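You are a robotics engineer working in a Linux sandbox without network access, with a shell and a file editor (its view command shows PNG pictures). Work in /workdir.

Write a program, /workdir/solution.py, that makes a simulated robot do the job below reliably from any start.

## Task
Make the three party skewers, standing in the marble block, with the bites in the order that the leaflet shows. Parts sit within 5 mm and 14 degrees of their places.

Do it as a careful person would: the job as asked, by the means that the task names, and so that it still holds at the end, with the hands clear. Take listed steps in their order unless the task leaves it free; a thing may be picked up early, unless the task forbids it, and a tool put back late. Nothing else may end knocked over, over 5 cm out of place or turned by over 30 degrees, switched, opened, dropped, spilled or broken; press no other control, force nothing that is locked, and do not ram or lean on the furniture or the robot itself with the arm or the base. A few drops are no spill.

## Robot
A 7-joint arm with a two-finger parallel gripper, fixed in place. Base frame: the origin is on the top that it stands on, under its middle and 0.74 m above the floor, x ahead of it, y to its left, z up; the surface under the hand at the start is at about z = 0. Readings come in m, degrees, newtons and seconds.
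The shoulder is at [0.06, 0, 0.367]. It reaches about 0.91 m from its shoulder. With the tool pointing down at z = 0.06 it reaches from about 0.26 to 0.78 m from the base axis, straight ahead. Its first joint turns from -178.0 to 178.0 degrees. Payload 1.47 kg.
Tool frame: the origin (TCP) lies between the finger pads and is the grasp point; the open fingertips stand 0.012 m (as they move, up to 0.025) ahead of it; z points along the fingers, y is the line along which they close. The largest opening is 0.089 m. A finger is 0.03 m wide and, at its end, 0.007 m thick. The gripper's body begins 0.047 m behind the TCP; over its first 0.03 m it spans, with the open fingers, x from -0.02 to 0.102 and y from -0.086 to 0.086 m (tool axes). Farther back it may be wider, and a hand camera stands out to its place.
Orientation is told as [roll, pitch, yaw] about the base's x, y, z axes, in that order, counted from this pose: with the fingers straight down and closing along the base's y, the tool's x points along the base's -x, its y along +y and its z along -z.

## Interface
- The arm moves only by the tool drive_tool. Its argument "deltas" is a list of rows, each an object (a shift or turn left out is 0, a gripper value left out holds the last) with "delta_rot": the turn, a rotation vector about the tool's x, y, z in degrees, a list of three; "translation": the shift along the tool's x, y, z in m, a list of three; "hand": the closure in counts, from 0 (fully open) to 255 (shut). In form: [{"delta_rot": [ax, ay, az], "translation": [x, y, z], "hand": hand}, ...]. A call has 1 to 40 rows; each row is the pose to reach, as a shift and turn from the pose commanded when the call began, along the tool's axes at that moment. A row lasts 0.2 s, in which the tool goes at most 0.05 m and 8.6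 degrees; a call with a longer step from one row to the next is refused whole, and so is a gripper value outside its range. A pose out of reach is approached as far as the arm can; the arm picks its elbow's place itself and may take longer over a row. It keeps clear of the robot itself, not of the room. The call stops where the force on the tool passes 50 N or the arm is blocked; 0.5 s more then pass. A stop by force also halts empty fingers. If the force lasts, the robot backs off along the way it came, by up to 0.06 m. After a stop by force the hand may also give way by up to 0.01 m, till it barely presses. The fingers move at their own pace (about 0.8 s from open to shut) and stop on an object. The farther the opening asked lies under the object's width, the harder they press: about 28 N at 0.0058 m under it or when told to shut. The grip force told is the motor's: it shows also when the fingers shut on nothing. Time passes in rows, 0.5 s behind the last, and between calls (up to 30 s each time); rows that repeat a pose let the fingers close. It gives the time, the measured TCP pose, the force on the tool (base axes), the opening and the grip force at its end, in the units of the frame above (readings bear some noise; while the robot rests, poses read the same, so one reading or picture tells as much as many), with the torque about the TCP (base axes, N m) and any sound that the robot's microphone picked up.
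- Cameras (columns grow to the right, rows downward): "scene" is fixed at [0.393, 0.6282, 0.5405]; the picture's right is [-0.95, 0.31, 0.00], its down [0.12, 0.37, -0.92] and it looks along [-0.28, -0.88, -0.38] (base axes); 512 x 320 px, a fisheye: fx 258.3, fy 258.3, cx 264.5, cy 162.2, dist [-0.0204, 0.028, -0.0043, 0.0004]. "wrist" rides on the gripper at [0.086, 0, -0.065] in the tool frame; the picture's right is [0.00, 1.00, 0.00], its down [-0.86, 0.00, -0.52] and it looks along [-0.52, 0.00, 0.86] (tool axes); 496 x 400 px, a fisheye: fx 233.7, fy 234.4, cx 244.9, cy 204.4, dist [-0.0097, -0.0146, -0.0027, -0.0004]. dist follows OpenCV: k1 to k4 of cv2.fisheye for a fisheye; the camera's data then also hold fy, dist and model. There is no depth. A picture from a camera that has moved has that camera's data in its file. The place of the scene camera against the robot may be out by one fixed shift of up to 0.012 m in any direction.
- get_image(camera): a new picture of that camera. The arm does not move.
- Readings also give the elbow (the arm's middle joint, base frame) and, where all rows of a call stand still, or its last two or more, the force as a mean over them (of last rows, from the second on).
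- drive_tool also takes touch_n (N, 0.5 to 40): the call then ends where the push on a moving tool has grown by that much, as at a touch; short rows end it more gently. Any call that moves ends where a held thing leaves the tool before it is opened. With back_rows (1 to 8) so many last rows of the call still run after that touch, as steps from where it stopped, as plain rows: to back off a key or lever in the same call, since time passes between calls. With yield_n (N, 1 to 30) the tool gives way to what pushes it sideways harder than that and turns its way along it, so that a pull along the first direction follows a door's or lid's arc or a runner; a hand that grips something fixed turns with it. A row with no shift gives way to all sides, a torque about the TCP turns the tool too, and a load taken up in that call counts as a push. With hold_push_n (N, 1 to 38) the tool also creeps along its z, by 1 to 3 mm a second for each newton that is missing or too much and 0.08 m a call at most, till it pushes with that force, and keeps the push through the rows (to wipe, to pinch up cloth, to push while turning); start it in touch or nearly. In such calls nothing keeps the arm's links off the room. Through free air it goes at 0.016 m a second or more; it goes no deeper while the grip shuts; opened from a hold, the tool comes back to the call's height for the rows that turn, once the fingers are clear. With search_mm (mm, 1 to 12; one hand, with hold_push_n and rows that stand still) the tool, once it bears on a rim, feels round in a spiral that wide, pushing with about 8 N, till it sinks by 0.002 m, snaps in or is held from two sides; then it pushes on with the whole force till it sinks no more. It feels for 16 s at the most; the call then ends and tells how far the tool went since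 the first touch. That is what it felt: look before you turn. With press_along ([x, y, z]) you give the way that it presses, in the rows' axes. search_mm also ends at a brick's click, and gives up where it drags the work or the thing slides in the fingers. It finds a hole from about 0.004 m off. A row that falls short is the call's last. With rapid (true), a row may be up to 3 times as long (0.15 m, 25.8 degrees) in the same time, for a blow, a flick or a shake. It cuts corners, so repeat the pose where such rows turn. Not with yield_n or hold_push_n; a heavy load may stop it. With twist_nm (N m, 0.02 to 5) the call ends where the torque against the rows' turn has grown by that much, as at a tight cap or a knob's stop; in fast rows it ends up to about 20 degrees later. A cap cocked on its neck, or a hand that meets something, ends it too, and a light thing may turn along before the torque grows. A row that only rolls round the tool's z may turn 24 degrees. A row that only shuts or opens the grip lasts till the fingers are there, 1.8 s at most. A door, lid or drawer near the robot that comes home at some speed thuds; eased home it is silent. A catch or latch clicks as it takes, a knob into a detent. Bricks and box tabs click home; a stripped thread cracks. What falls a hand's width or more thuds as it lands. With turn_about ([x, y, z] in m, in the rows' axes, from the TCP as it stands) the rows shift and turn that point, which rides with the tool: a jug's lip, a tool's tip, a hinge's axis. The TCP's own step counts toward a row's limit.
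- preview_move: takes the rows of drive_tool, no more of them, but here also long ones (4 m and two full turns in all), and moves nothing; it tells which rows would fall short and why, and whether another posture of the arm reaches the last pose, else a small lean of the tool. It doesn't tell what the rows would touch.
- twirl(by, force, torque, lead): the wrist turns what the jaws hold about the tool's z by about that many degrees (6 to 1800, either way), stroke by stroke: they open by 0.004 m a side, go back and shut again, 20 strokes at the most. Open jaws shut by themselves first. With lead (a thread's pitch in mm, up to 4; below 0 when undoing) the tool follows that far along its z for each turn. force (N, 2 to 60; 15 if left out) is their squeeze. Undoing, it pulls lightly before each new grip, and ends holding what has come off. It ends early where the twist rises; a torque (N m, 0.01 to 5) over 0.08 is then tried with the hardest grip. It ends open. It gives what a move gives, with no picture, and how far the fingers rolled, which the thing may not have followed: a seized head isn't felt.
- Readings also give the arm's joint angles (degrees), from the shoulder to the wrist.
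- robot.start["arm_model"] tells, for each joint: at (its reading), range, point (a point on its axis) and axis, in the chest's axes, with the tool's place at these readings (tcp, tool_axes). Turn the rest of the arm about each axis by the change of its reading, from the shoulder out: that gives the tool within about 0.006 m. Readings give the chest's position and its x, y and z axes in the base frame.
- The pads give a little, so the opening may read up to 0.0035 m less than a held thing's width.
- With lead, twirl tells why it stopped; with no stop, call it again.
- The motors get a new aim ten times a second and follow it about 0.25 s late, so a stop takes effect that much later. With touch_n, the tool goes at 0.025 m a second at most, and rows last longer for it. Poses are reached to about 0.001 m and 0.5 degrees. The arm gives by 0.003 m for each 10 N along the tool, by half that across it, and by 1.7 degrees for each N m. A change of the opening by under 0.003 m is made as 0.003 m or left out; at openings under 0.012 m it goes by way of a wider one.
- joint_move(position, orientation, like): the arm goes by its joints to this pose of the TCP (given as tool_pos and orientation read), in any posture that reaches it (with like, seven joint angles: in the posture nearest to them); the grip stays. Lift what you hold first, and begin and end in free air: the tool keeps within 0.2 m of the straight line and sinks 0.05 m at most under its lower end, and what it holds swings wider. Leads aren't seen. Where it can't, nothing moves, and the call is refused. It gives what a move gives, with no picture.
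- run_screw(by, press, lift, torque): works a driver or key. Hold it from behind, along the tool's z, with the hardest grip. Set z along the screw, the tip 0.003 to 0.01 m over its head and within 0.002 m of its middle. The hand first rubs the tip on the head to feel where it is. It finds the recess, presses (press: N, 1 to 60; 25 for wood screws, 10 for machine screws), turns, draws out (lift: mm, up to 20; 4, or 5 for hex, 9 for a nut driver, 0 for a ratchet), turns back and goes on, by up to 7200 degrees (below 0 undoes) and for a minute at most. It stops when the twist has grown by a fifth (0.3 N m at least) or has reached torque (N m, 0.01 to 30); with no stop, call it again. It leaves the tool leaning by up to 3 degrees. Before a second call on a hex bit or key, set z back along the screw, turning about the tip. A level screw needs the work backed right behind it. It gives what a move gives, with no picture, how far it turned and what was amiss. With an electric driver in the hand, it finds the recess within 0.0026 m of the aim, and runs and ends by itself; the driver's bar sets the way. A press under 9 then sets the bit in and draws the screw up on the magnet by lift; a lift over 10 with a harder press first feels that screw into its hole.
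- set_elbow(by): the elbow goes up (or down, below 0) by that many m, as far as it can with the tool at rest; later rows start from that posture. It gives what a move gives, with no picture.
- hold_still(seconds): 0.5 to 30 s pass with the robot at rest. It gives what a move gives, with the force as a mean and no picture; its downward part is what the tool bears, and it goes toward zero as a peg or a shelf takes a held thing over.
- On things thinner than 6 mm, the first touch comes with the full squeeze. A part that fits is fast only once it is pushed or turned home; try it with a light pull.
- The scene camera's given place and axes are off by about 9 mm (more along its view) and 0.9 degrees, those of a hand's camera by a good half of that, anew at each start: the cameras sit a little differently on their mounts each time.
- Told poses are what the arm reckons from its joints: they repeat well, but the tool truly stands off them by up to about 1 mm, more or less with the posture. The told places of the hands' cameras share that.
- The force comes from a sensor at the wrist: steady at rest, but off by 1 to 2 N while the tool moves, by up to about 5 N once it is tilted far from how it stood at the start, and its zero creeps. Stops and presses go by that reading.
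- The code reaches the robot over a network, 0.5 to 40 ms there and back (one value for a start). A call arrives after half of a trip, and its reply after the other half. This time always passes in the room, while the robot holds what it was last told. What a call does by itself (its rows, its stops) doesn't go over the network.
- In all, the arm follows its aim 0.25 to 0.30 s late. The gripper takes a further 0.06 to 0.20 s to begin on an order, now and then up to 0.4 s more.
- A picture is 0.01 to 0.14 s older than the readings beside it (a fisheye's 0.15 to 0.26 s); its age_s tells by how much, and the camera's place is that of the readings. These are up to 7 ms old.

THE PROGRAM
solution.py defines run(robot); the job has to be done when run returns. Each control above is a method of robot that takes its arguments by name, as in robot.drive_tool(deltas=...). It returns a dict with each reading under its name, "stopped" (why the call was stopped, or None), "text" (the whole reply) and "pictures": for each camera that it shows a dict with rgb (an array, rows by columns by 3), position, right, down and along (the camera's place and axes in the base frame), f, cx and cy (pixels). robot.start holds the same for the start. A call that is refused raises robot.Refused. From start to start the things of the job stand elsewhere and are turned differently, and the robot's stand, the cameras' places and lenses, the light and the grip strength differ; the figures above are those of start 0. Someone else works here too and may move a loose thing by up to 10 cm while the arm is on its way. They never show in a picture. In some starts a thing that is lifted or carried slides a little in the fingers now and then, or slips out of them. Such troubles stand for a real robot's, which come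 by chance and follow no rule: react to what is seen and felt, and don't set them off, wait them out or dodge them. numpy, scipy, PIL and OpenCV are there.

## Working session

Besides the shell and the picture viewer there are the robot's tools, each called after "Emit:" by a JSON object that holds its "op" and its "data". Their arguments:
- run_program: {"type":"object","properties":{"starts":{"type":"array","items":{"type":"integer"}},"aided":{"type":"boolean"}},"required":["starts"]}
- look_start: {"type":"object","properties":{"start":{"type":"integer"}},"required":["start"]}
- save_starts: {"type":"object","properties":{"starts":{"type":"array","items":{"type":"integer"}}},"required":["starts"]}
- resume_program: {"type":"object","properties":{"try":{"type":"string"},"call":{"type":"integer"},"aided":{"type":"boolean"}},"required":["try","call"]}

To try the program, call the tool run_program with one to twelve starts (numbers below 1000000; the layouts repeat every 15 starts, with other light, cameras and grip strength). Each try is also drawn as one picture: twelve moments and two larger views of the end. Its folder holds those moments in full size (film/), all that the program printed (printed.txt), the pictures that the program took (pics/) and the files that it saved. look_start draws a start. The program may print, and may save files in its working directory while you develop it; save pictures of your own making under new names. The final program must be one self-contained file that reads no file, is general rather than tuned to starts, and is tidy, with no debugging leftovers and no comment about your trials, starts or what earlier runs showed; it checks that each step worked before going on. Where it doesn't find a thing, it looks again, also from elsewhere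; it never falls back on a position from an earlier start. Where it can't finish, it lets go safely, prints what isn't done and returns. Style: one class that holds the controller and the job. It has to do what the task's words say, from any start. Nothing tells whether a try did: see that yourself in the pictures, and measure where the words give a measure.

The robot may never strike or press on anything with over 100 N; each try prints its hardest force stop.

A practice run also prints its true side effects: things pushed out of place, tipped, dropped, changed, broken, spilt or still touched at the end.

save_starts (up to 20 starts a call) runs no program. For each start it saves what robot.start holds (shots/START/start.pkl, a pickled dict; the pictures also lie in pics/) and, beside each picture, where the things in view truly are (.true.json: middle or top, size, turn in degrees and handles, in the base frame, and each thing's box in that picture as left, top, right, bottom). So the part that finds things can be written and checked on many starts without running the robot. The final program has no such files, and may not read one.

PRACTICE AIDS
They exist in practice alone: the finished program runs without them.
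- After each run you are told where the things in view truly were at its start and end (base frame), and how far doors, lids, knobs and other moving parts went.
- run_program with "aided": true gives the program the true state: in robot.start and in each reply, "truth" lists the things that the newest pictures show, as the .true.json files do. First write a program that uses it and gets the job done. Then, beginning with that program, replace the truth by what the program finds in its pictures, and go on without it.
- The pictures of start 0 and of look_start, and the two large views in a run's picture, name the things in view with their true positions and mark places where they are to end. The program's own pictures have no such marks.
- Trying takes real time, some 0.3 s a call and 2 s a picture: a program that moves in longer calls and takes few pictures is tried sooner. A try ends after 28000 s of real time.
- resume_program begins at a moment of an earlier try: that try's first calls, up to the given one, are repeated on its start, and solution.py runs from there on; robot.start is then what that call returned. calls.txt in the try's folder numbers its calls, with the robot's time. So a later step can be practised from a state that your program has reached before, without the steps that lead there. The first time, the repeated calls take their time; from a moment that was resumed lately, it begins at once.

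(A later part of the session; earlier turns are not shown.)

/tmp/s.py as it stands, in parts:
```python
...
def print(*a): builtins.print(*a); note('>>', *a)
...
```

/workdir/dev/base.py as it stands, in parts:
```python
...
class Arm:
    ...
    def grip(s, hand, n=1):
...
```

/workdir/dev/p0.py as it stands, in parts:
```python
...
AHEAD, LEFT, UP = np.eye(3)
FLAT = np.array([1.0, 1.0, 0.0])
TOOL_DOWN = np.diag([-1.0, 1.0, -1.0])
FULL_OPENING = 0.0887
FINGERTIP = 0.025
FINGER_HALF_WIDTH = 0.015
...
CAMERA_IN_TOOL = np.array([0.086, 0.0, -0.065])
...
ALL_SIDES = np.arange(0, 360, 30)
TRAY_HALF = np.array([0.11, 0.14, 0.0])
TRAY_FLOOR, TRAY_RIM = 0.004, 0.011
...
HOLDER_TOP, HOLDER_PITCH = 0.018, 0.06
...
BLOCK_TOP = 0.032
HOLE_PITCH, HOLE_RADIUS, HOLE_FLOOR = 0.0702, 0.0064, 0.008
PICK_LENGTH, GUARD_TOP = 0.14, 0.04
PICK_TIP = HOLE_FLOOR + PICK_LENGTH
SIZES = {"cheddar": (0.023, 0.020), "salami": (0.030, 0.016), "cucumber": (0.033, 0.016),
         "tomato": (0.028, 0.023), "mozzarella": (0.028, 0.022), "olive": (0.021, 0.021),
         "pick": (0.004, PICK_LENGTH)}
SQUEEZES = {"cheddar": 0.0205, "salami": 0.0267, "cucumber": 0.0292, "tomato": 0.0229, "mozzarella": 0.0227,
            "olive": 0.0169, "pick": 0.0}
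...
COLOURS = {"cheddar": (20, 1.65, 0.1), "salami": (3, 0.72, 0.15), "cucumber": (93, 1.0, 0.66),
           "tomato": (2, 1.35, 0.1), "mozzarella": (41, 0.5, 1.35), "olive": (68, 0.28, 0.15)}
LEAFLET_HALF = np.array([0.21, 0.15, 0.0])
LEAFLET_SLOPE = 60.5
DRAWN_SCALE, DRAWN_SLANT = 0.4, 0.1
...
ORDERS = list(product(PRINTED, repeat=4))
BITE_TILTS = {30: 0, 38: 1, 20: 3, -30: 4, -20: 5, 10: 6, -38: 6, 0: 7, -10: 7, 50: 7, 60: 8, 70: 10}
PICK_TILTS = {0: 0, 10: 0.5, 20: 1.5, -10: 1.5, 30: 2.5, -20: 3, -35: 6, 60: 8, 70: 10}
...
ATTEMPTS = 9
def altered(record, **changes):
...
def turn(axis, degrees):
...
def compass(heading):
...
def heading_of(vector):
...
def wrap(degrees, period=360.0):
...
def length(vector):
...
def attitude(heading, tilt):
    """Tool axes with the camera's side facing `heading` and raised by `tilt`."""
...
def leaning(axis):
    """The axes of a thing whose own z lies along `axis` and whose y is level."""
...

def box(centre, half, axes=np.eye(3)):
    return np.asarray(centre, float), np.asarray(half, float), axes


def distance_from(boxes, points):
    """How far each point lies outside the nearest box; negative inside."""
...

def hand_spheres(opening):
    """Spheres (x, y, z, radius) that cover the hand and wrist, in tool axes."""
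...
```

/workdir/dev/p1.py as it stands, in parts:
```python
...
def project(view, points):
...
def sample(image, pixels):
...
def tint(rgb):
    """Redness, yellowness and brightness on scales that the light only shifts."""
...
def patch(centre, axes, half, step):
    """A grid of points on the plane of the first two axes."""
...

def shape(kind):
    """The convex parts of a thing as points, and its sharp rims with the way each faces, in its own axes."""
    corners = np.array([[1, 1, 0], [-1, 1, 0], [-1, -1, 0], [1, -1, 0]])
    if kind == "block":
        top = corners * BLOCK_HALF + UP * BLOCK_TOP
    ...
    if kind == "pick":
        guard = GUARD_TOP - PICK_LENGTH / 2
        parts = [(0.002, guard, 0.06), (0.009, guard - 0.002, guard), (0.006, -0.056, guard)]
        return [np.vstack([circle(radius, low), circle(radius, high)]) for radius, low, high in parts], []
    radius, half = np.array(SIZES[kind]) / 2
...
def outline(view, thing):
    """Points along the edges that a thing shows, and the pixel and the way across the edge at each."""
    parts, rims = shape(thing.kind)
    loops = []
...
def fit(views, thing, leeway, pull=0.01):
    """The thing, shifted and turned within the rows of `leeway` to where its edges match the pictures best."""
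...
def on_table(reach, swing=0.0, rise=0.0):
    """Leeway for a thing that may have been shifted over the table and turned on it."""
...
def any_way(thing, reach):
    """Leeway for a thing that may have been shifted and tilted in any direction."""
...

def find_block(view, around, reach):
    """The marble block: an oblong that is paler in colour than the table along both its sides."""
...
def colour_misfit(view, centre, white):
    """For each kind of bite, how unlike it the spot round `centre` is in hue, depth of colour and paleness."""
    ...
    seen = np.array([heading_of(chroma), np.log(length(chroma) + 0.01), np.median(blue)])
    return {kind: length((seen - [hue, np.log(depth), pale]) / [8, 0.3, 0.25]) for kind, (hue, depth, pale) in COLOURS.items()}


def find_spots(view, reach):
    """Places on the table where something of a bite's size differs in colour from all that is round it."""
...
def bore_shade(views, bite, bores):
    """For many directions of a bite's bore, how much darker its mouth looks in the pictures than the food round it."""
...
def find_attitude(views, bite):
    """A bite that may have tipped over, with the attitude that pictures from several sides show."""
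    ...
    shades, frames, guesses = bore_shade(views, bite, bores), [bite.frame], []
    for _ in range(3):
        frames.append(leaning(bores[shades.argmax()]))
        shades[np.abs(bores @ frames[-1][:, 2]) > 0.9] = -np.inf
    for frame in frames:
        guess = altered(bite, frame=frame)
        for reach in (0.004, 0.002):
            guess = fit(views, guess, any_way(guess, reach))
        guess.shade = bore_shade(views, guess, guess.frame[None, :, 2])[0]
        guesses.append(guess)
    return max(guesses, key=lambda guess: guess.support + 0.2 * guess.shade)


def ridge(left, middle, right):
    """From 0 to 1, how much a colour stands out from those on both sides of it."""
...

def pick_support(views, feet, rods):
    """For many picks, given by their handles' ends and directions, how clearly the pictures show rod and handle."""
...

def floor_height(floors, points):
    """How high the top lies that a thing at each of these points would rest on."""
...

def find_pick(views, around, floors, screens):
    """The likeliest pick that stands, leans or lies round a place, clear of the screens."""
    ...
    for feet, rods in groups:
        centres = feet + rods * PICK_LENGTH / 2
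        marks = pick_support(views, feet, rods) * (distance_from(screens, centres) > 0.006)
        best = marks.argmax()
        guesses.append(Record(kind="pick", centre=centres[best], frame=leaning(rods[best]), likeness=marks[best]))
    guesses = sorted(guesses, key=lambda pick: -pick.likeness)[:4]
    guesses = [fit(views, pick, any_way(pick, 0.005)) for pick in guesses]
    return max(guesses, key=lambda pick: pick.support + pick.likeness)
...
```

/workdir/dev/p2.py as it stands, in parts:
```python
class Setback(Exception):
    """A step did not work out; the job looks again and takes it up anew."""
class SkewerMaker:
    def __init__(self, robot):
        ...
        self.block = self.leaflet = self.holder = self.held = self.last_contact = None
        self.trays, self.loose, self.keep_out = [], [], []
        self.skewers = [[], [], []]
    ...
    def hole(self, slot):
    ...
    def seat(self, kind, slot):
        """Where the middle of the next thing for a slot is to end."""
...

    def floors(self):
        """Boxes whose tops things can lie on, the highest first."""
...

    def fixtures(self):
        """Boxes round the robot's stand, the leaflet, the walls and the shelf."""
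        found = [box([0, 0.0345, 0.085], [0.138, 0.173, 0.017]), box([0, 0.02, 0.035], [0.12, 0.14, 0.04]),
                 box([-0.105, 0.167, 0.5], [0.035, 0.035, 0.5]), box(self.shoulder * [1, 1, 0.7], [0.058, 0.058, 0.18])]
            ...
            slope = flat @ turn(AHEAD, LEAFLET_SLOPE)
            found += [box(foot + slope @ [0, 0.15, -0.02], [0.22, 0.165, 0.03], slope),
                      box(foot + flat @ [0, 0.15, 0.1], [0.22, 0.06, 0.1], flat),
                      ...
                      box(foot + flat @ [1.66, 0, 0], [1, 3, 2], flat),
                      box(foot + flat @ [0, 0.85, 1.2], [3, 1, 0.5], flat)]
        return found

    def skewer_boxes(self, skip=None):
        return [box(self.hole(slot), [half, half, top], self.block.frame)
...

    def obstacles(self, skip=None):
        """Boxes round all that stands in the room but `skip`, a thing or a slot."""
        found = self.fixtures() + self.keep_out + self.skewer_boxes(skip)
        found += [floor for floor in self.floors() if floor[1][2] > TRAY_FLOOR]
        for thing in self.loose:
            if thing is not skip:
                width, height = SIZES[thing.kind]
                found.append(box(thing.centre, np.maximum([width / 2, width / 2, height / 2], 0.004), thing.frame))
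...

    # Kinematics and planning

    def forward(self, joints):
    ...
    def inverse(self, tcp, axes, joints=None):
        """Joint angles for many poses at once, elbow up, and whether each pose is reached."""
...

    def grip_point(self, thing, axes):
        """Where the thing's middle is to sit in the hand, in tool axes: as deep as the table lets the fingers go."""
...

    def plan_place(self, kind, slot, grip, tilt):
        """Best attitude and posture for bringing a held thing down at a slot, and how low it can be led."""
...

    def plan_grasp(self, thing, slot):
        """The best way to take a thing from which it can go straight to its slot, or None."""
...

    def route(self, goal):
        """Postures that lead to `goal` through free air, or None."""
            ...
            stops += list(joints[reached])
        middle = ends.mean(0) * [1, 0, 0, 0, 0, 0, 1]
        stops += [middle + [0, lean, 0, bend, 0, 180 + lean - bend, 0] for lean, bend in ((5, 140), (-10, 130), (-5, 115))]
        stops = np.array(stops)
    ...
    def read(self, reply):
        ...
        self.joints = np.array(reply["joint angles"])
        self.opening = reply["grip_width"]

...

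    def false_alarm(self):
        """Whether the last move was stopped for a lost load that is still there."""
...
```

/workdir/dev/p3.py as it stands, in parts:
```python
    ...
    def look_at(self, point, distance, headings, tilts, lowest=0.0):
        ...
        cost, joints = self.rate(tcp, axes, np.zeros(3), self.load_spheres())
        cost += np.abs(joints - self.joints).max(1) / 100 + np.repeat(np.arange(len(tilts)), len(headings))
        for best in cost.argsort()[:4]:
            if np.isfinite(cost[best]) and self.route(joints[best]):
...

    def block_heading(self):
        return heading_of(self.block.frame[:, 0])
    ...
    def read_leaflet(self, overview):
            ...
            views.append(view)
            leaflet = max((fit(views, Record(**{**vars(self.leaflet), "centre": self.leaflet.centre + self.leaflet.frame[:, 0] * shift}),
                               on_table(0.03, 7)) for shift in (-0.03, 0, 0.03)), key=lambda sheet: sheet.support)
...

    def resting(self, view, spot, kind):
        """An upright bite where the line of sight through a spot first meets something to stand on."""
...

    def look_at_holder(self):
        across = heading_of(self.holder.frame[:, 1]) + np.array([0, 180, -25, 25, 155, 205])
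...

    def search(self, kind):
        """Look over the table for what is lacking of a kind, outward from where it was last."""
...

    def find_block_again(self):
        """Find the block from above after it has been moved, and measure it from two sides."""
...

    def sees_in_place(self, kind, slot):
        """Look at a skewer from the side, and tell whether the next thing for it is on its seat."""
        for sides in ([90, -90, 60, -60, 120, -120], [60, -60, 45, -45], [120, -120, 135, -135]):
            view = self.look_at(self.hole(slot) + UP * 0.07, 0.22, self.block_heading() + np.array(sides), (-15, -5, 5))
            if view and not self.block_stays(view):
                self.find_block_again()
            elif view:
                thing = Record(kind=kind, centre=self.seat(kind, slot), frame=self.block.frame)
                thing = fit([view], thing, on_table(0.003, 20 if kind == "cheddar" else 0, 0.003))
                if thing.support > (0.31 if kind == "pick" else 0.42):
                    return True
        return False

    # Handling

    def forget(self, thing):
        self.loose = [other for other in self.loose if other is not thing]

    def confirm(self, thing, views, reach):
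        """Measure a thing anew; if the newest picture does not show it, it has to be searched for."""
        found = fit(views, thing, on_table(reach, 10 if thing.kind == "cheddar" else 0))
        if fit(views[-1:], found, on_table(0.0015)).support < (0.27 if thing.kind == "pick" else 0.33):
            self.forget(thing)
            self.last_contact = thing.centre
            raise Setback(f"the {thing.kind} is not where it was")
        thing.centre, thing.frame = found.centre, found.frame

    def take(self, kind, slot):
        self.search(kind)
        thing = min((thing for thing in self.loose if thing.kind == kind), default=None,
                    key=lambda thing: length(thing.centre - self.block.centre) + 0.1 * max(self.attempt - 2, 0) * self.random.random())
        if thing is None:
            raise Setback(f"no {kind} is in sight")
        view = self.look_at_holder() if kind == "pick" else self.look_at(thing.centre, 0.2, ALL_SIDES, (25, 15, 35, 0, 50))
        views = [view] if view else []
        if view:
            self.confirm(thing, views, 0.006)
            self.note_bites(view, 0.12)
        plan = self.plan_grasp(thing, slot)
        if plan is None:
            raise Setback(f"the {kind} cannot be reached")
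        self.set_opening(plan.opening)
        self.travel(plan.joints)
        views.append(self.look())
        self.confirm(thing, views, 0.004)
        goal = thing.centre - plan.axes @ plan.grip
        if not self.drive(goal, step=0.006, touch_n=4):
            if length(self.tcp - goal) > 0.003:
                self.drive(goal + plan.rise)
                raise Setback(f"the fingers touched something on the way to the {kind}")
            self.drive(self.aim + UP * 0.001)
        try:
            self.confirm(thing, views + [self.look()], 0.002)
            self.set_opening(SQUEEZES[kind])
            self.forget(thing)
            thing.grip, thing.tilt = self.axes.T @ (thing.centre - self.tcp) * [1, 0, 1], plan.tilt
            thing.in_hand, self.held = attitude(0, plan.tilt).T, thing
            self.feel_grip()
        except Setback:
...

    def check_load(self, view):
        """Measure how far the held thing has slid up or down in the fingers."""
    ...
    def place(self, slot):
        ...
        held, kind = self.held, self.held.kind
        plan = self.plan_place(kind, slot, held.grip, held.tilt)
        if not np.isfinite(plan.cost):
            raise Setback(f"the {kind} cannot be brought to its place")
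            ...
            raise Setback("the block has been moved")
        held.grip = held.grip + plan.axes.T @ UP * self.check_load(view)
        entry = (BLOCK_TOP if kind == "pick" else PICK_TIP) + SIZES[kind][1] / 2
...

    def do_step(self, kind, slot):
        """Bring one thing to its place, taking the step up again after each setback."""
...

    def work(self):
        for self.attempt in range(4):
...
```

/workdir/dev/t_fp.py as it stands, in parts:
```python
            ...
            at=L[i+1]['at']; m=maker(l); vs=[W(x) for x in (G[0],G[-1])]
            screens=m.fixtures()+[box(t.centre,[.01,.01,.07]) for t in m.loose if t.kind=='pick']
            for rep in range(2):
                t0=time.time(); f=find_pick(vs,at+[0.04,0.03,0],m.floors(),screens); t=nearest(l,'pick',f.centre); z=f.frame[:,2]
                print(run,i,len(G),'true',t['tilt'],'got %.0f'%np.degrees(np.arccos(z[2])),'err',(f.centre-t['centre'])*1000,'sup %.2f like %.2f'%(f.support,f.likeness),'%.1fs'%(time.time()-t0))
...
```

View /workdir/v/m.png

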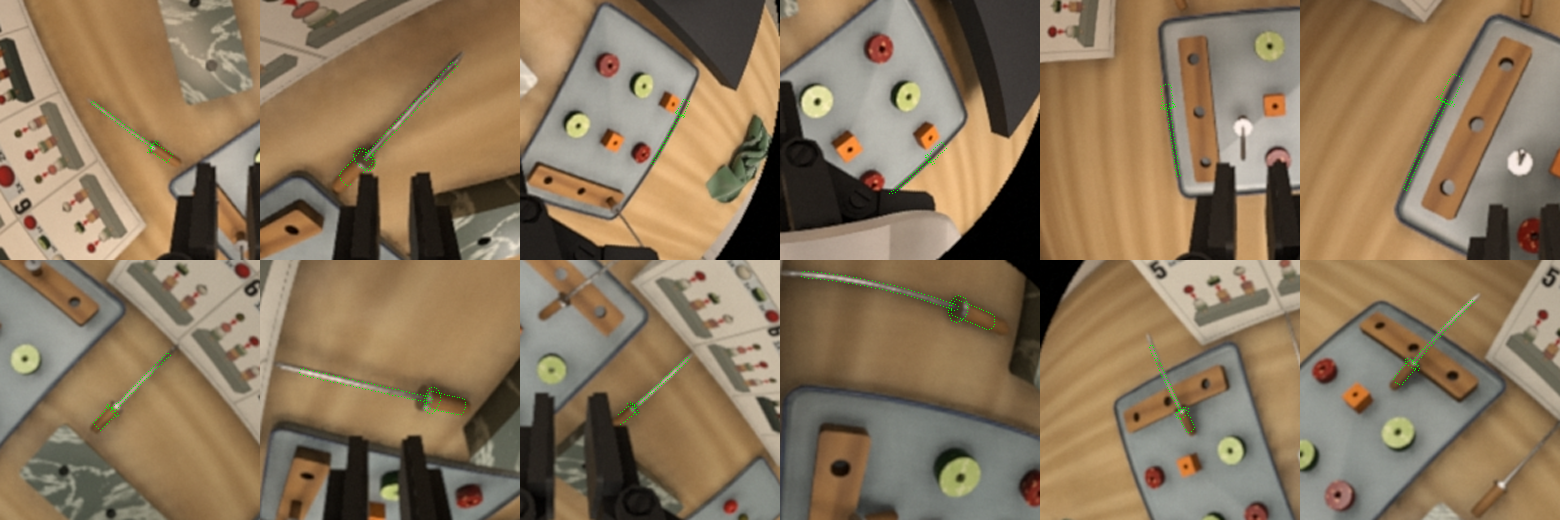

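```bash
cd /workdir/dev; python - <<'E'
s=open('p1.py').read()
s=s.replace('def shape(kind):','def shape(thing):').replace('''    corners = np.array([[1, 1, 0], [-1, 1, 0], [-1, -1, 0], [1, -1, 0]])
    if kind == "block":''','''    kind, corners = thing.kind, np.array([[1, 1, 0], [-1, 1, 0], [-1, -1, 0], [1, -1, 0]])
    if kind == "block":''').replace('shape(thing.kind)','shape(thing)')
s=s.replace('''        guard = GUARD_TOP - PICK_LENGTH / 2
        parts = [(0.002, guard, 0.06), (0.009, guard - 0.002, guard), (0.006, -0.056, guard)]
''','''        guard, sunk = GUARD_TOP - PICK_LENGTH / 2, (HOLDER_TOP - TRAY_FLOOR) * upright(thing)
        parts = [(0.002, guard, 0.06), (0.009, guard - 0.002, guard), (0.006, sunk - PICK_LENGTH / 2, guard)]
''')
old=s[s.index('def pick_support'):s.index('def floor_height')]
new='''def pick_support(views, feet, rods, white):
    """For many picks, given by their handles' ends and directions, how clearly the pictures show rod and brown handle."""
    marks = []
    for start, end, radius in ((0.05, 0.135, 0.002), (0.004, 0.034, 0.006)):
        points = feet[:, None] + rods[:, None] * np.linspace(start, end, 10)[:, None]
        total, count = 0.0, 0.0
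        for view in views:
            side, distance = np.cross(rods, feet - view.eye)[:, None], length(points - view.eye)
            shift = side * ((radius + 0.01 * distance) / length(side))[..., None]
            pixels = [project(view, points + shift * k) for k in (-1, 0, 1)]
            colours = [tint(sample(view.rgb, spot)) - white for spot in pixels]
            brown = np.clip((colours[1][..., 0] - 0.2) / 0.15, 0, 1)
            shown = sample(view.free, pixels[1]) * (length(side) > 0.25 * distance)
            total = total + (shown * (brown * (0.3 + ridge(*colours)) if marks else (1 - brown / 2) * ridge(*colours))).sum(1)
            count = count + shown.sum(1)
        marks.append(total / np.maximum(count, 15))
    return marks[0] * marks[1]


'''
s=s.replace(old,new)
s=s.replace('def find_pick(views, around, floors, screens):','def find_pick(views, around, white, floors, screens):')
s=s.replace('''        centres = feet + rods * PICK_LENGTH / 2
        marks = pick_support(views, feet, rods) * (distance_from(screens, centres) > 0.006)
''','''        centres = feet + rods * PICK_LENGTH / 2
        apart = distance_from(screens, centres + rods * np.array([-0.02, 0.02, 0.06])[:, None, None]).max(0) > 0.006
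        marks = pick_support(views, feet, rods, white) * apart
''')
s=s.replace('guesses = [fit(views, pick, any_way(pick, 0.005)) for pick in guesses]','guesses = [fit(views, pick, on_table(0.004) if upright(pick) else any_way(pick, 0.006)) for pick in guesses]')
open('p1.py','w').write(s)
s=open('p0.py').read()
s=s.replace('''def box(centre''','''def upright(thing):
    return thing.frame[2, 2] > 0.985


def box(centre''')
open('p0.py','w').write(s)
s=open('p2.py').read()
s=s.replace('''    def fixtures(self):
        """Boxes round the robot's stand, the leaflet, the walls and the shelf."""
''','''    def rims(self):
        return [box(tray.centre + tray.frame @ (side * way * (TRAY_HALF - 0.004)), TRAY_HALF * (1 - way) + 0.004 * way + UP * TRAY_RIM, tray.frame)
                for tray in self.trays for way in (AHEAD, LEFT) for side in (1, -1)]

    def fixtures(self):
        """Boxes round the robot's stand, the leaflet, the walls and the shelf; an unplaced shelf may be on any side."""
''')
s=s.replace('''                      box(foot + flat @ [0, 0.85, 1.2], [3, 1, 0.5], flat)]
        return found''','''                      box(foot + flat @ [0, 0.85, 1.2], [3, 1, 0.5], flat)]
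        else:
            found += [box(compass(side) * 1.25 + UP * 1.2, [1, 3, 0.5], turn(UP, side)) for side in range(0, 360, 90)]
        return found''')
open('p2.py','w').write(s)
E
sed -i "s/screens=m.fixtures()+/screens=m.fixtures()+m.rims()+/; s/at+\[0.04,0.03,0\],m.floors/at+[0.04,0.03,0],m.white,m.floors/; s/for rep in range(2)/for rep in range(3)/" t_fp.py; python t_fp.py
```

```text
019_start1 14 4 true 85 got 85 err [ 0.47  0.4  -0.27] sup 0.50 like 0.76 2.6s
019_start1 14 4 true 0 got 88 err [ 26.7  -18.3  -45.22] sup 0.47 like 0.25 2.6s
019_start1 14 4 true 0 got 0 err [10.74 26.08 14.  ] sup 0.42 like 0.21 2.5s
019_start1 21 2 true 0 got 94 err [ -5.21 -73.54 -72.5 ] sup 0.51 like 0.28 2.8s
019_start1 21 2 true 0 got 0 err [ -7.12 -17.13  14.  ] sup 0.48 like 0.25 2.8s
019_start1 21 2 true 0 got 73 err [-156.56  -50.37  -47.65] sup 0.26 like 0.22 2.9s
019_start1 26 2 true 85 got 89 err [ 0.8   0.5  -4.29] sup 0.47 like 0.75 2.8s
019_start1 26 2 true 85 got 0 err [-22.63  48.23  58.  ] sup 0.24 like 0.34 2.8s
019_start1 26 2 true 0 got 89 err [ 41.77   8.39 -51.02] sup 0.20 like 0.27 2.8s
019_start7 28 4 true 85 got 84 err [-0.66 -0.93 -0.18] sup 0.51 like 0.69 2.8s
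019_start7 28 4 true 0 got 0 err [  3.47 -11.45  14.  ] sup 0.46 like 0.17 2.8s
019_start7 28 4 true 85 got 89 err [  19.17 -128.46  -12.83] sup 0.33 like 0.12 3.0s
019_start7 35 4 true 85 got 82 err [-0.82 -2.46 -1.8 ] sup 0.53 like 0.92 2.9s
019_start7 35 4 true 61 got 60 err [ 0.11 -0.11  0.28] sup 0.49 like 0.34 2.8s
019_start7 35 4 true 0 got 0 err [ 17.95 -14.37  14.  ] sup 0.44 like 0.31 2.9s
019_start7 42 2 true 61 got 48 err [  0.23 -14.36  15.2 ] sup 0.47 like 0.45 2.9s
019_start7 42 2 true 85 got 89 err [-2.94 -3.38 -5.07] sup 0.47 like 0.37 3.0s
019_start7 42 2 true 85 got 52 err [ 150.21 -200.5    37.24] sup 0.35 like 0.14 3.0s
```

View /workdir/v/m.png

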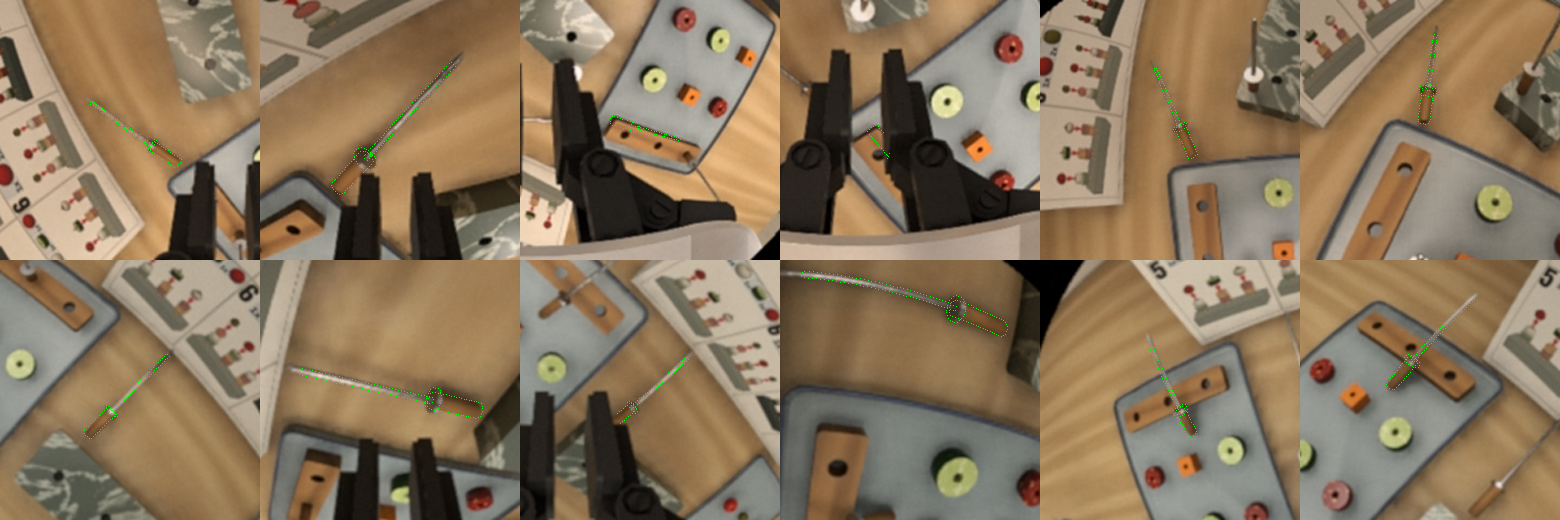

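```bash
cd /workdir/dev; python - <<'E'
def sub(s,a,b,new):
    i=s.index(a); j=s.index(b,i) if b else len(s); return s[:i]+new+s[j:]
def rep(s,a,b):
    assert s.count(a)==1,(a,s.count(a)); return s.replace(a,b)
s=open('p0.py').read()
s=sub(s,'BITE_TILTS','PROBES','''GRASP_LEANS = (30, 0, 38, 10, 20, -10, -20, -30, -38, 50, -50)
BITE_TILTS = {-60: 14, -38: 6, -30: 4, -20: 5, -10: 7, 0: 7, 10: 6, 20: 3, 30: 0, 38: 1, 50: 5, 60: 7, 78: 12}
PICK_TILTS = {-60: 14, -35: 6, -20: 3, -10: 1.5, 0: 0, 10: 0.5, 20: 1.5, 30: 2.5, 60: 7, 90: 14}
DETOUR = 30
''')
s=rep(s,'''"olive": (68, 0.28, 0.15)}
''','''"olive": (68, 0.28, 0.15)}
CUCUMBER_RIND = (100, 0.08, 0.04)
''')
open('p0.py','w').write(s)

s=open('p1.py').read()
s=rep(s,'''    return {kind: length((seen - [hue, np.log(depth), pale]) / [8, 0.3, 0.25]) for kind, (hue, depth, pale) in COLOURS.items()}
''','''    misfits = {kind: length((seen - [hue, np.log(depth), pale]) / [8, 0.3, 0.25]) for kind, (hue, depth, pale) in COLOURS.items()}
    hue, depth, pale = CUCUMBER_RIND
    misfits["cucumber"] = min(misfits["cucumber"], length((seen - [hue, np.log(depth), pale]) / [16, 0.4, 0.06]))
    return misfits
''')
s=sub(s,'def find_pick','    for view in views:','''def find_pick(views, around, white, floors, sockets, screens):
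    """The likeliest pick that stands, leans or lies round a place, clear of the screens."""
    feet = patch(around * FLAT, np.eye(3), (0.2, 0.2), 0.0025).reshape(-1, 3)
    feet = feet[length((feet[:, None] - sockets) * FLAT).min(1) > 0.008]
    feet = np.vstack([feet + UP * floor_height(floors, feet)[:, None], sockets])
    groups = [(feet, np.tile(UP, (len(feet), 1)))]
''')
s=rep(s,'''guesses.append(Record(kind="pick", centre=centres[best], frame=leaning(rods[best]), likeness=marks[best]))''',
'''floor = feet[best, 2] if rods[best, 2] == 1 else floor_height(floors, centres[best])
        guesses.append(Record(kind="pick", centre=centres[best], frame=leaning(rods[best]), floor=floor, likeness=marks[best]))''')
s=rep(s,'fit(views, pick, on_table(0.004) if upright(pick) else any_way(pick, 0.006))','fit(views, pick, leeway_of(pick, 0.005))')
s=rep(s,'''def find_block(view, around''','''def leeway_of(thing, reach):
    return on_table(reach, 10 if thing.kind == "cheddar" else 0) if upright(thing) else any_way(thing, reach)


def find_block(view, around''')
open('p1.py','w').write(s)

s=open('p2.py').read()
s=rep(s,'self.trays, self.loose, self.keep_out = [], [], []','self.trays, self.loose, self.keep_out, self.ruled_out = [], [], [], []')
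s=rep(s,'''    def floors(self):''','''    def sockets(self):
        """Where the foot of a pick is that stands in the holder or in a free hole of the block."""
        found = [self.holder.centre + self.holder.frame[:, 0] * HOLDER_PITCH * socket + UP * TRAY_FLOOR for socket in (-1, 0, 1)]
        return np.array(found + [self.hole(slot) + UP * HOLE_FLOOR for slot in range(3) if not self.skewers[slot]])

    def floors(self):''')
s=rep(s,'[0, 0.15, -0.02], [0.22, 0.165, 0.03]','[0, 0.15, -0.025], [0.215, 0.16, 0.03]')
s=sub(s,'    def obstacles','    # Kinematics','''    def obstacles(self, skip=None):
        """Boxes round all that stands in the room but `skip`, a thing or a slot."""
        found = self.fixtures() + self.rims() + self.keep_out + self.skewer_boxes(skip)
        found += [floor for floor in self.floors() if floor[1][2] > TRAY_FLOOR]
        return found + [bounds(thing) for thing in self.loose if thing is not skip]

''')
s=sub(s,'    def grip_point','    def plan_place','''    def grip_point(self, thing, axes, across):
        """Where the thing's middle is to sit in the hand, in tool axes: as deep as the table lets the fingers go."""
        rise = axes[2]
        if thing.kind == "pick" and thing.frame[2, 2] > 0.7:
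            return np.array([0, 0, 0.014]) - axes.T @ thing.frame[:, 2] * 0.042
        if across is None:
            across = -0.007 * np.clip(rise[0] / 0.5, -1, 1) if upright(thing) else 0.0
        room = thing.centre[2] - thing.floor - 0.0018 - FINGER_HALF_WIDTH * abs(rise[0]) - across * rise[0]
        return np.array([across, 0, max(FINGERTIP + room / rise[2], 0.016)])

''')
s=sub(s,'    def plan_grasp','    def route','''    def grasp(self, thing, axes, across):
        """A way of holding a thing: its tilt in the hand (None if it lies askew), and what that costs (infinite if it slips)."""
        kind, axis = thing.kind, axes.T @ thing.frame[:, 2]
        if kind != "pick" and axis[2] > 0:
            axis = -axis
        grasp = Record(axes=axes, grip=self.grip_point(thing, axes, across), squeeze=SQUEEZES[kind], tilt=None, cost=DETOUR + 10)
        twist = np.degrees(np.arcsin(min(abs(axis[1]), 1)))
        if kind == "cheddar" and upright(thing):
            twist = abs(wrap(heading_of(axes[:, 1]) - heading_of(thing.frame[:, 1]), 90))
        if twist < {"cheddar": 31, "pick": 8, "tomato": 8, "mozzarella": 8}.get(kind, 16):
            tilts = PICK_TILTS if kind == "pick" else BITE_TILTS
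            grasp.tilt = round(np.degrees(np.arctan2(axis[0], -axis[2])))
            grasp.cost = twist / 2 + np.interp(grasp.tilt, list(tilts), list(tilts.values()), DETOUR, DETOUR)
        elif twist > 67 and kind != "pick":
            grasp.squeeze = SIZES[kind][1] - 0.0028
        elif twist > 53 or kind not in ("tomato", "mozzarella"):
            grasp.cost = np.inf
        if grasp.grip[2] > FINGERTIP + 0.0005 and kind != "pick":
            grasp.cost = np.inf
        return grasp

    def plan_grasp(self, thing, slot):
        """The best way to take a thing, or None; one that does not lead straight to the slot counts as a detour."""
        kind, best, places = thing.kind, Record(cost=np.inf), {}
        headings = heading_of(thing.frame[:, 1]) + np.arange(0, 360, 15)
        for (across, room, penalty), lean in product(((None, 0.014, 0), (0, 0.009, 9), (0.007, 0.009, 12), (-0.007, 0.009, 12)), GRASP_LEANS):
            grasps = [self.grasp(thing, axes, across) for axes in attitude(headings, lean)]
            grasps = [grasp for grasp in grasps if grasp.cost + penalty + 2 < best.cost]
            if not grasps:
                continue
            opening = room + (0.01 if kind == "pick" else SIZES[kind][0])
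            axes, tcp = np.array([grasp.axes for grasp in grasps]), np.array([thing.centre - grasp.axes @ grasp.grip for grasp in grasps])
            strains, postures = self.rate(tcp, axes, -0.06 * axes[:, :, 2], hand_spheres(opening), thing)
            for grasp, strain, joints in zip(grasps, strains, postures):
                if np.isfinite(strain) and grasp.cost < DETOUR:
                    key = (grasp.tilt, across)
                    place = places[key] = places.get(key) or self.plan_place(kind, slot, grasp.grip, grasp.tilt)
                    grasp.cost += min(place.cost + np.abs(joints - place.joints).max() / 150, DETOUR)
                if grasp.cost + strain + penalty < best.cost:
                    best = altered(grasp, cost=grasp.cost + strain + penalty, joints=joints, opening=opening, rise=-0.06 * grasp.axes[:, 2])
        return best if np.isfinite(best.cost) else None

    def plan_set_down(self):
        """Where and how to put the held thing down in the open, on a tray and upright if that can be done, or None."""
        held = self.held
        spots = [patch(tray.centre, tray.frame, (0.06, 0.09), 0.03) for tray in self.trays]
        spots.append(patch(self.block.centre - 0.11 * self.leaflet.frame[:, 1], self.leaflet.frame, (0.09, 0.03), 0.03))
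        spots = np.vstack([spot.reshape(-1, 3) for spot in spots])
        spots[:, 2] = floor_height(self.floors(), spots)
        space = distance_from(self.obstacles(), spots + UP * 0.01)
        awkward = np.abs(length((spots - self.shoulder) * FLAT) - 0.42) * 20 + 200 * np.maximum(0.055 - space, 0) + 3 * (spots[:, 2] == 0)
        spots, headings = spots[awkward.argsort()[:8]], np.arange(0, 360, 15)
        poses = [turn(UP, headings) @ held.taken_with]
        if held.tilt is not None:
            leans = [held.tilt] if held.kind == "pick" else np.clip(held.tilt, [-50, -38], [50, 38])
            poses = [attitude(headings, lean) for lean in leans] + poses
        for axes in poses:
            frame, fingers = axes[0] @ held.in_hand, hand_spheres(self.opening)
            height = max(-(np.vstack(shape(altered(held, frame=TOOL_DOWN))[0]) @ frame[2]).min(),
                         0.001 - ((fingers[:, :3] - held.grip) @ axes[0, 2] - fingers[:, 3]).min())
            centres, axes = np.repeat(spots + UP * height, len(axes), 0), np.tile(axes, (len(spots), 1, 1))
            cost, joints = self.rate(centres - axes @ held.grip, axes, UP * 0.06, hand_spheres(self.opening + 0.014))
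            best = (cost + np.arange(len(cost)) / 100).argmin()
            if cost[best] < 15:
                return Record(centre=centres[best], axes=axes[best], joints=joints[best])
        return None

    def load_spheres(self):
        """Spheres round the hand and what it holds, in tool axes."""
        spheres, held = hand_spheres(self.opening), self.held
        if held is None:
            return spheres
        if held.kind == "pick":
            return np.vstack([spheres, [(*(held.grip + held.in_hand[:, 2] * h), 0.009) for h in np.arange(-0.061, 0.07, 0.015)]])
        return np.vstack([spheres, [*held.grip, SIZES[held.kind][0] / 2]])

''')
s=rep(s,'''        middle = ends.mean(0) * [1, 0, 0, 0, 0, 0, 1]
''','''        between = np.linspace(*ends, 5)[1:-1]
        places, poses, _, _ = self.forward(between)
        joints, reached = self.inverse(places * FLAT + np.linspace(*tcp, 5)[1:-1] * UP, poses, between)
        stops += list(joints[reached])
        middle = ends.mean(0) * [1, 0, 0, 0, 0, 0, 1]
''')
s=sub(s,'''        self.opening = reply["grip_width"]''','    def false_alarm','''        self.opening, self.grip_force = reply["grip_width"], reply["gripper_force"]

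    def feel_grip(self):
        """Raise a setback if the fingers have closed to where the held thing should keep them from."""
        held = self.held
        if held and (self.opening < 0.002 or self.opening < held.squeeze + 0.0007 and self.grip_force < 1):
            self.held, self.last_contact, self.ruled_out = None, self.tcp + self.axes @ held.grip, []
            if held.kind == "pick":
                self.keep_out = [box(self.last_contact * FLAT, [0.08, 0.08, BLOCK_TOP + PICK_LENGTH])]
            raise Setback(f"the {held.kind} is not in the fingers")

''')
open('p2.py','w').write(s)
s=open('p0.py').read()
s=rep(s,'def distance_from','''def bounds(thing):
    width, height = SIZES[thing.kind]
    return box(thing.centre, np.maximum([width / 2, width / 2, height / 2], 0.006), thing.frame)


def distance_from''')
open('p0.py','w').write(s)

s=open('p3.py').read()
s=rep(s,'''        cost += np.abs(joints - self.joints).max(1) / 100 + np.repeat(np.arange(len(tilts)), len(headings))
''','''        screens = [screen for screen in self.fixtures() + self.floors() + self.skewer_boxes() if distance_from([screen], point) > 0.005]
        hidden = distance_from(screens, np.linspace(point, tcp + axes @ CAMERA_IN_TOOL, 50)[2:]).min(0) < 0.005
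        cost += np.abs(joints - self.joints).max(1) / 100 + np.repeat(np.arange(len(tilts)), len(headings)) + 6 * hidden
''')
s=rep(s,'''    def block_heading(self):''','''    def look_round(self, point, distance, sides, tilts, lowest=0.0):
        """Pictures of a point from those of the sides that the arm reaches."""
        views = [self.look_at(point, distance, side + np.array([0, -15, 15, -30, 30]), tilts, lowest) for side in sides]
        return [view for view in views if view]

    def block_heading(self):''')
s=rep(s,'''fit(views, Record(**{**vars(self.leaflet), "centre": self.leaflet.centre + self.leaflet.frame[:, 0] * shift}),''','''fit(views, altered(self.leaflet, centre=self.leaflet.centre + self.leaflet.frame[:, 0] * shift),''')
s=sub(s,'    def resting','    def look_at_holder','''    def resting(self, view, spot, kind, frame):
        """A bite where the line of sight through a spot first meets something to rest on."""
        height = SIZES[kind][1 if frame[2, 2] > 0.5 else 0] / 2
        for floor in self.floors() + [box([0, 0, 0], [9, 9, 0])]:
            top = floor[1][2]
            centre = view.eye + (spot - view.eye) * (top + height - view.eye[2]) / (spot - view.eye)[2]
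            if distance_from([floor], centre * FLAT) <= 0:
                return Record(kind=kind, centre=centre, frame=frame, floor=top)

    def identify(self, view, spot):
        """The bite, upright or else lying, that fits a spot in a picture best, or None."""
        misfits, guesses = colour_misfit(view, spot, self.white), []
        kinds = [kind for kind in misfits if misfits[kind] < min(5, min(misfits.values()) + 2.5)]
        solids = [floor for floor in self.floors() if floor[1][2] > TRAY_FLOOR]
        for lean, kind in product((0, 90), kinds):
            if lean and any(bite.likeness > 0.6 for bite in guesses):
                break
            yaws = (0, 45, 90, 135) if lean else (0, 30, 60) if kind == "cheddar" else (0,)
            for yaw in yaws:
                bite = self.resting(view, spot, kind, turn(UP, yaw) @ turn(LEFT, lean))
                bite = fit([view], bite, on_table(0.008, 25 if len(yaws) > 1 else 0))
                bite.likeness = bite.support - 0.05 * colour_misfit(view, bite.centre + UP * 0.005, self.white)[kind] - lean / 1500
                if distance_from(solids, bite.centre) > 0.005:
                    guesses.append(bite)
        return max(guesses, key=lambda bite: bite.likeness, default=None)

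    def note_bites(self, view, reach=0.25):
        """Note the loose bites that a picture shows clearly, and return those that it shows doubtfully, the best first."""
        screens = self.fixtures() + self.skewer_boxes() + [bounds(thing) for thing in self.loose if thing.kind == "pick"]
        doubtful = []
        for spot in find_spots(view, reach):
            bite = self.identify(view, spot) if distance_from(screens, np.linspace(spot, view.eye, 80)).min() > 0 else None
            if bite is None or any(length((bite.centre - place) * FLAT) < 0.015 for place in self.ruled_out):
                continue
            known = [thing for thing in self.loose if length((bite.centre - thing.centre) * FLAT) < 0.018]
            if known:
                if known[0].kind not in (bite.kind, "pick") and bite.likeness > known[0].likeness:
                    vars(known[0]).update(vars(bite))
            elif bite.likeness > 0.45 and upright(bite):
                self.loose.append(bite)
            elif bite.likeness > 0.2:
                doubtful.append(bite)
        return sorted(doubtful, key=lambda bite: -bite.likeness)

    def note_picks(self, view):
        for foot in self.sockets()[:3]:
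            pick = Record(kind="pick", centre=foot + UP * PICK_LENGTH / 2, frame=np.eye(3), floor=TRAY_FLOOR, likeness=1.0)
            pick = fit([view], pick, on_table(0.006))
            if pick.support > 0.31 and all(length(pick.centre - known.centre) > 0.018 for known in self.loose):
                self.loose.append(pick)

    def stray_pick(self, views, around, known):
        """The likeliest pick round a place, other than the known ones."""
        screens = self.fixtures() + self.rims() + self.skewer_boxes() + [bounds(thing) for thing in known]
        screens += [box(place, [0.004, 0.004, 0.004]) for place in self.ruled_out]
        return find_pick(views, around, self.white, self.floors(), self.sockets(), screens)

''')
s=sub(s,'    def search','    def find_block_again','''    def sightings(self, kind, place):
        """Look at a place, note what is clear to see there, and return what might be a thing of a kind."""
        if kind == "pick":
            views = self.look_round(place + UP * 0.03, 0.3, heading_of(self.shoulder - place) + np.array([-60, 60, 180]), (-5, 5), 0.225)
            pick = views and self.stray_pick(views, place, self.loose)
            return [pick] if pick and pick.likeness > 0.18 else []
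        near = self.attempt % 2 == 0 and self.attempt > 1
        view = self.look_at(place, 0.24 if near else 0.32, ALL_SIDES, (20, 30, 10, 0, 45, -15), 0 if near else PICK_TIP + 0.05)
        return [bite for bite in self.note_bites(view) if bite.kind == kind][:2] if view else []

    def search(self, kind):
        """Look over the table for what is lacking of a kind, outward from where it was last."""
        if self.lacking(kind) <= 0:
            return
        self.set_opening(FULL_OPENING - 0.02)
        view = self.look_at_holder() if kind == "pick" else None
        if view:
            self.note_picks(view)
        for thing in sorted(self.loose, key=lambda thing: thing.likeness):
            if self.lacking(thing.kind) < 0:
                self.inspect(thing)
        last = self.block.centre if self.last_contact is None else self.last_contact * FLAT
        places = [self.leaflet.centre * FLAT + self.leaflet.frame @ [right, back, 0] + self.random.uniform(-0.05, 0.05, 3) * FLAT
                  for right in (-0.52, -0.27, 0, 0.27, 0.5) for back in (-0.42, -0.25, -0.08, 0.1)]
        places = [place for place in places if distance_from(self.fixtures(), place + UP * 0.05) > 0.01]
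        for place in [last] + sorted(places, key=lambda place: length(place - last)):
            if self.lacking(kind) <= 0:
                break
            for thing in self.sightings(kind, place):
                if self.lacking(kind) > 0:
                    self.loose.append(thing)
                    if self.inspect(thing) is None:
                        self.ruled_out.append(thing.centre)
        self.keep_out = []

    def inspect(self, thing):
        """Measure a thing from close by and return the pictures; forget it and return None if it is not there."""
        if thing.kind == "pick":
            views, found = self.inspect_pick(thing)
        else:
            views, found = self.inspect_bite(thing)
        if found is None:
            self.forget(thing)
            return None
        vars(thing).update(vars(found))
        return views

    def inspect_pick(self, pick):
        if upright(pick) and length((pick.centre - self.sockets()[:3]) * FLAT).min() < 0.008:
            view = self.look_at_holder()
            found = fit([view], pick, on_table(0.006)) if view else pick
            return [view] if view else [], found if found.support > 0.27 else None
        sides = heading_of(pick.frame[:, 1]) + np.arange(0, 360, 90)
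        views = self.look_round(pick.centre, 0.22, sides, (-10, 0, 10), 0.2 * upright(pick))
        found = self.stray_pick(views, pick.centre, [thing for thing in self.loose if thing is not pick]) if views else pick
        found = fit(views, found, leeway_of(found, 0.002))
        return views, found if found.likeness > 0.3 and found.support > 0.27 else None

    def inspect_bite(self, bite):
        """A bite that does not show its bore from above is viewed from all round."""
        view = self.look_at(bite.centre, 0.2, ALL_SIDES, (25, 15, 35, 0, 50, -15))
        if view is None:
            return [], bite
        self.note_bites(view, 0.12)
        found = self.identify(view, bite.centre)
        if found is None or found.likeness < 0.2:
            return [view], None
        if upright(found) and found.likeness > 0.4 and bore_shade([view], found, UP[None])[0] > 0.3:
            return [view], found
        self.set_opening(FULL_OPENING - 0.02)
        views = [view] + self.look_round(found.centre, 0.18, heading_of(found.frame[:, 0]) + np.arange(0, 360, 90), (-15, -5, 5))
        found = find_attitude(views, found)
        if abs(found.frame[2, 2]) > 0.96:
            found = fit(views, self.resting(view, found.centre, found.kind, turn(UP, heading_of(found.frame[:, 1]))), on_table(0.003, 30))
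        found.floor = floor_height(self.floors(), found.centre)
        return views, found if found.support > 0.3 and bore_shade(views, found, found.frame[None, :, 2])[0] > 0.25 else None

''')
s=sub(s,'    def sees_in_place','    # Handling','''    def sees_in_place(self, kind, slot):
        """Look at a skewer from the side, and count the next thing for it in if that is on its seat."""
        height = self.seat(kind, slot)[2]
        self.skewers[slot].append(kind)
        for sides in ([90, -90, 60, -60, 120, -120], [60, -60, 45, -45], [120, -120, 135, -135], ALL_SIDES):
            view = self.look_at(self.hole(slot) + UP * 0.07, 0.22, self.block_heading() + np.array(sides), (-15, -5, 5))
            if view and not self.block_stays(view):
                self.find_block_again()
            elif view:
                thing = Record(kind=kind, centre=self.hole(slot) + UP * height, frame=self.block.frame)
                thing = fit([view], thing, on_table(0.003, 20 if kind == "cheddar" else 0, 0.003))
                if thing.support > (0.31 if kind == "pick" else 0.42):
                    return True
        self.skewers[slot].pop()
        return False

''')
s=sub(s,'    def confirm','    def check_load','''    def confirm(self, thing, views, reach):
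        """Measure a thing anew; if the newest picture does not show it, it has to be searched for."""
        found = fit(views, thing, leeway_of(thing, reach))
        if fit(views[-1:], found, on_table(0.0015)).support < (0.25 if thing.kind == "pick" else 0.31):
            self.forget(thing)
            self.last_contact = thing.centre
            raise Setback(f"the {thing.kind} is not where it was")
        thing.centre, thing.frame = found.centre, found.frame

    def take(self, kind, slot):
        self.search(kind)
        thing = min((thing for thing in self.loose if thing.kind == kind), default=None,
                    key=lambda thing: length(thing.centre - self.block.centre) + 0.1 * max(self.attempt - 2, 0) * self.random.random())
        if thing is None:
            raise Setback(f"no {kind} is in sight")
        views = self.inspect(thing)
        if views is None or thing.kind != kind:
            self.last_contact = thing.centre
            raise Setback(f"the {kind} is not where it was")
        plan = self.plan_grasp(thing, slot)
        if plan is None:
            raise Setback(f"the {kind} cannot be reached")
        self.set_opening(plan.opening)
        self.travel(plan.joints)
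        views.append(self.look())
        self.confirm(thing, views, 0.004)
        goal = thing.centre - plan.axes @ plan.grip
        if not self.drive(goal, step=0.006, touch_n=4):
            if length(self.tcp - goal) > 0.003:
                self.drive(goal + plan.rise)
                raise Setback(f"the fingers touched something on the way to the {kind}")
            self.drive(self.aim + UP * 0.001)
        try:
            self.confirm(thing, views + [self.look()], 0.002)
            self.set_opening(plan.squeeze)
            self.forget(thing)
            self.held = altered(thing, grip=self.axes.T @ (thing.centre - self.tcp) * [1, 0, 1], squeeze=plan.squeeze,
                                tilt=plan.tilt, in_hand=self.axes.T @ thing.frame, taken_with=plan.axes)
            if plan.tilt is not None:
                self.held.tilt = plan.tilt if upright(thing) else self.grasp(thing, plan.axes, 0).tilt or plan.tilt
                self.held.in_hand = attitude(0, self.held.tilt).T
            self.feel_grip()
        except Setback:
            self.set_opening(plan.opening)
            self.drive(goal + plan.rise)
            raise
        self.drive(self.aim + (UP * 0.04 if kind == "pick" and upright(thing) else plan.rise), step=0.012)

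    def set_down(self):
        """Put the held thing down where it can be taken afresh, and let go."""
        held, plan = self.held, self.plan_set_down()
        if plan is None:
            raise Setback(f"there is no room to put the {held.kind} down")
        self.travel(plan.joints)
        self.drive(plan.centre - plan.axes @ held.grip - UP * 0.003 * (held.kind == "pick"), step=0.005, touch_n=2)
        self.held, self.last_contact = None, plan.centre
        self.set_opening(self.opening + 0.014)
        self.drive(self.aim + UP * (0.1 if held.kind == "pick" else 0.06))
        if held.kind == "pick":
            self.keep_out = [box(plan.centre * FLAT, [0.01, 0.01, PICK_TIP])]

''')
s=sub(s,'''        plan = self.plan_place(kind, slot, held.grip, held.tilt)
        if not np''','''        held.grip = held.grip + plan''','''        for _ in range(3):
            plan = held.tilt is not None and self.plan_place(kind, slot, held.grip, held.tilt)
            if not plan or not np.isfinite(plan.cost):
                raise Setback(f"the {kind} has to be taken another way")
            self.travel(plan.joints)
            view = self.look()
            if self.block_stays(view):
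                break
            self.find_block_again()
        else:
            raise Setback("the block is not where it should be")
''')
s=sub(s,'    def do_step','    def work','''    def tried(self, action, *arguments):
        """The outcome of an action, or False after a setback."""
        try:
            return action(*arguments) is not False
        except (Setback, self.robot.Refused) as setback:
            print(f"Setback: {setback}")
            return False

    def do_step(self, kind, slot):
        """Bring one thing to its place, taking the step up again after each setback."""
        for self.attempt in range(ATTEMPTS):
            if self.attempt % 4 == 3 and self.held is None and self.tried(self.find_block_again):
                self.tried(self.take_stock)
            if self.held or self.tried(self.take, kind, slot):
                self.tried(self.place, slot)
            self.tried(self.rise)
            if self.held:
                self.tried(self.set_down)
            elif self.last_contact is not None and length((self.last_contact - self.hole(slot)) * FLAT) < 0.03:
                if self.tried(self.sees_in_place, kind, slot):
                    self.last_contact, self.keep_out = None, []
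                    return

''')
open('p3.py','w').write(s)
E
sed -n '/def work/,$p' p3.py
```

```text
    def work(self):
        for self.attempt in range(4):
            try:
                self.survey()
                break
            except Setback as setback:
                print(f"Setback: {setback}")
        else:
            print("Not done: the things for the job were not found.")
            return
        orders = [("pick", *order) for order in self.recipe]
        for layer, slot in product(range(5), range(3)):
            if len(self.skewers[slot]) == layer:
                self.do_step(orders[slot][layer], slot)
        self.attempt = 0
        self.look_at(self.block.centre, 0.4, ALL_SIDES, (20, 10), 0.3)
        for slot, order in enumerate(orders):
            missing = order[len(self.skewers[slot]):]
            print(f"Skewer {slot + 1}: " + (f"not done, it lacks {', '.join(missing)}" if missing else ", ".join(order[1:])))
```

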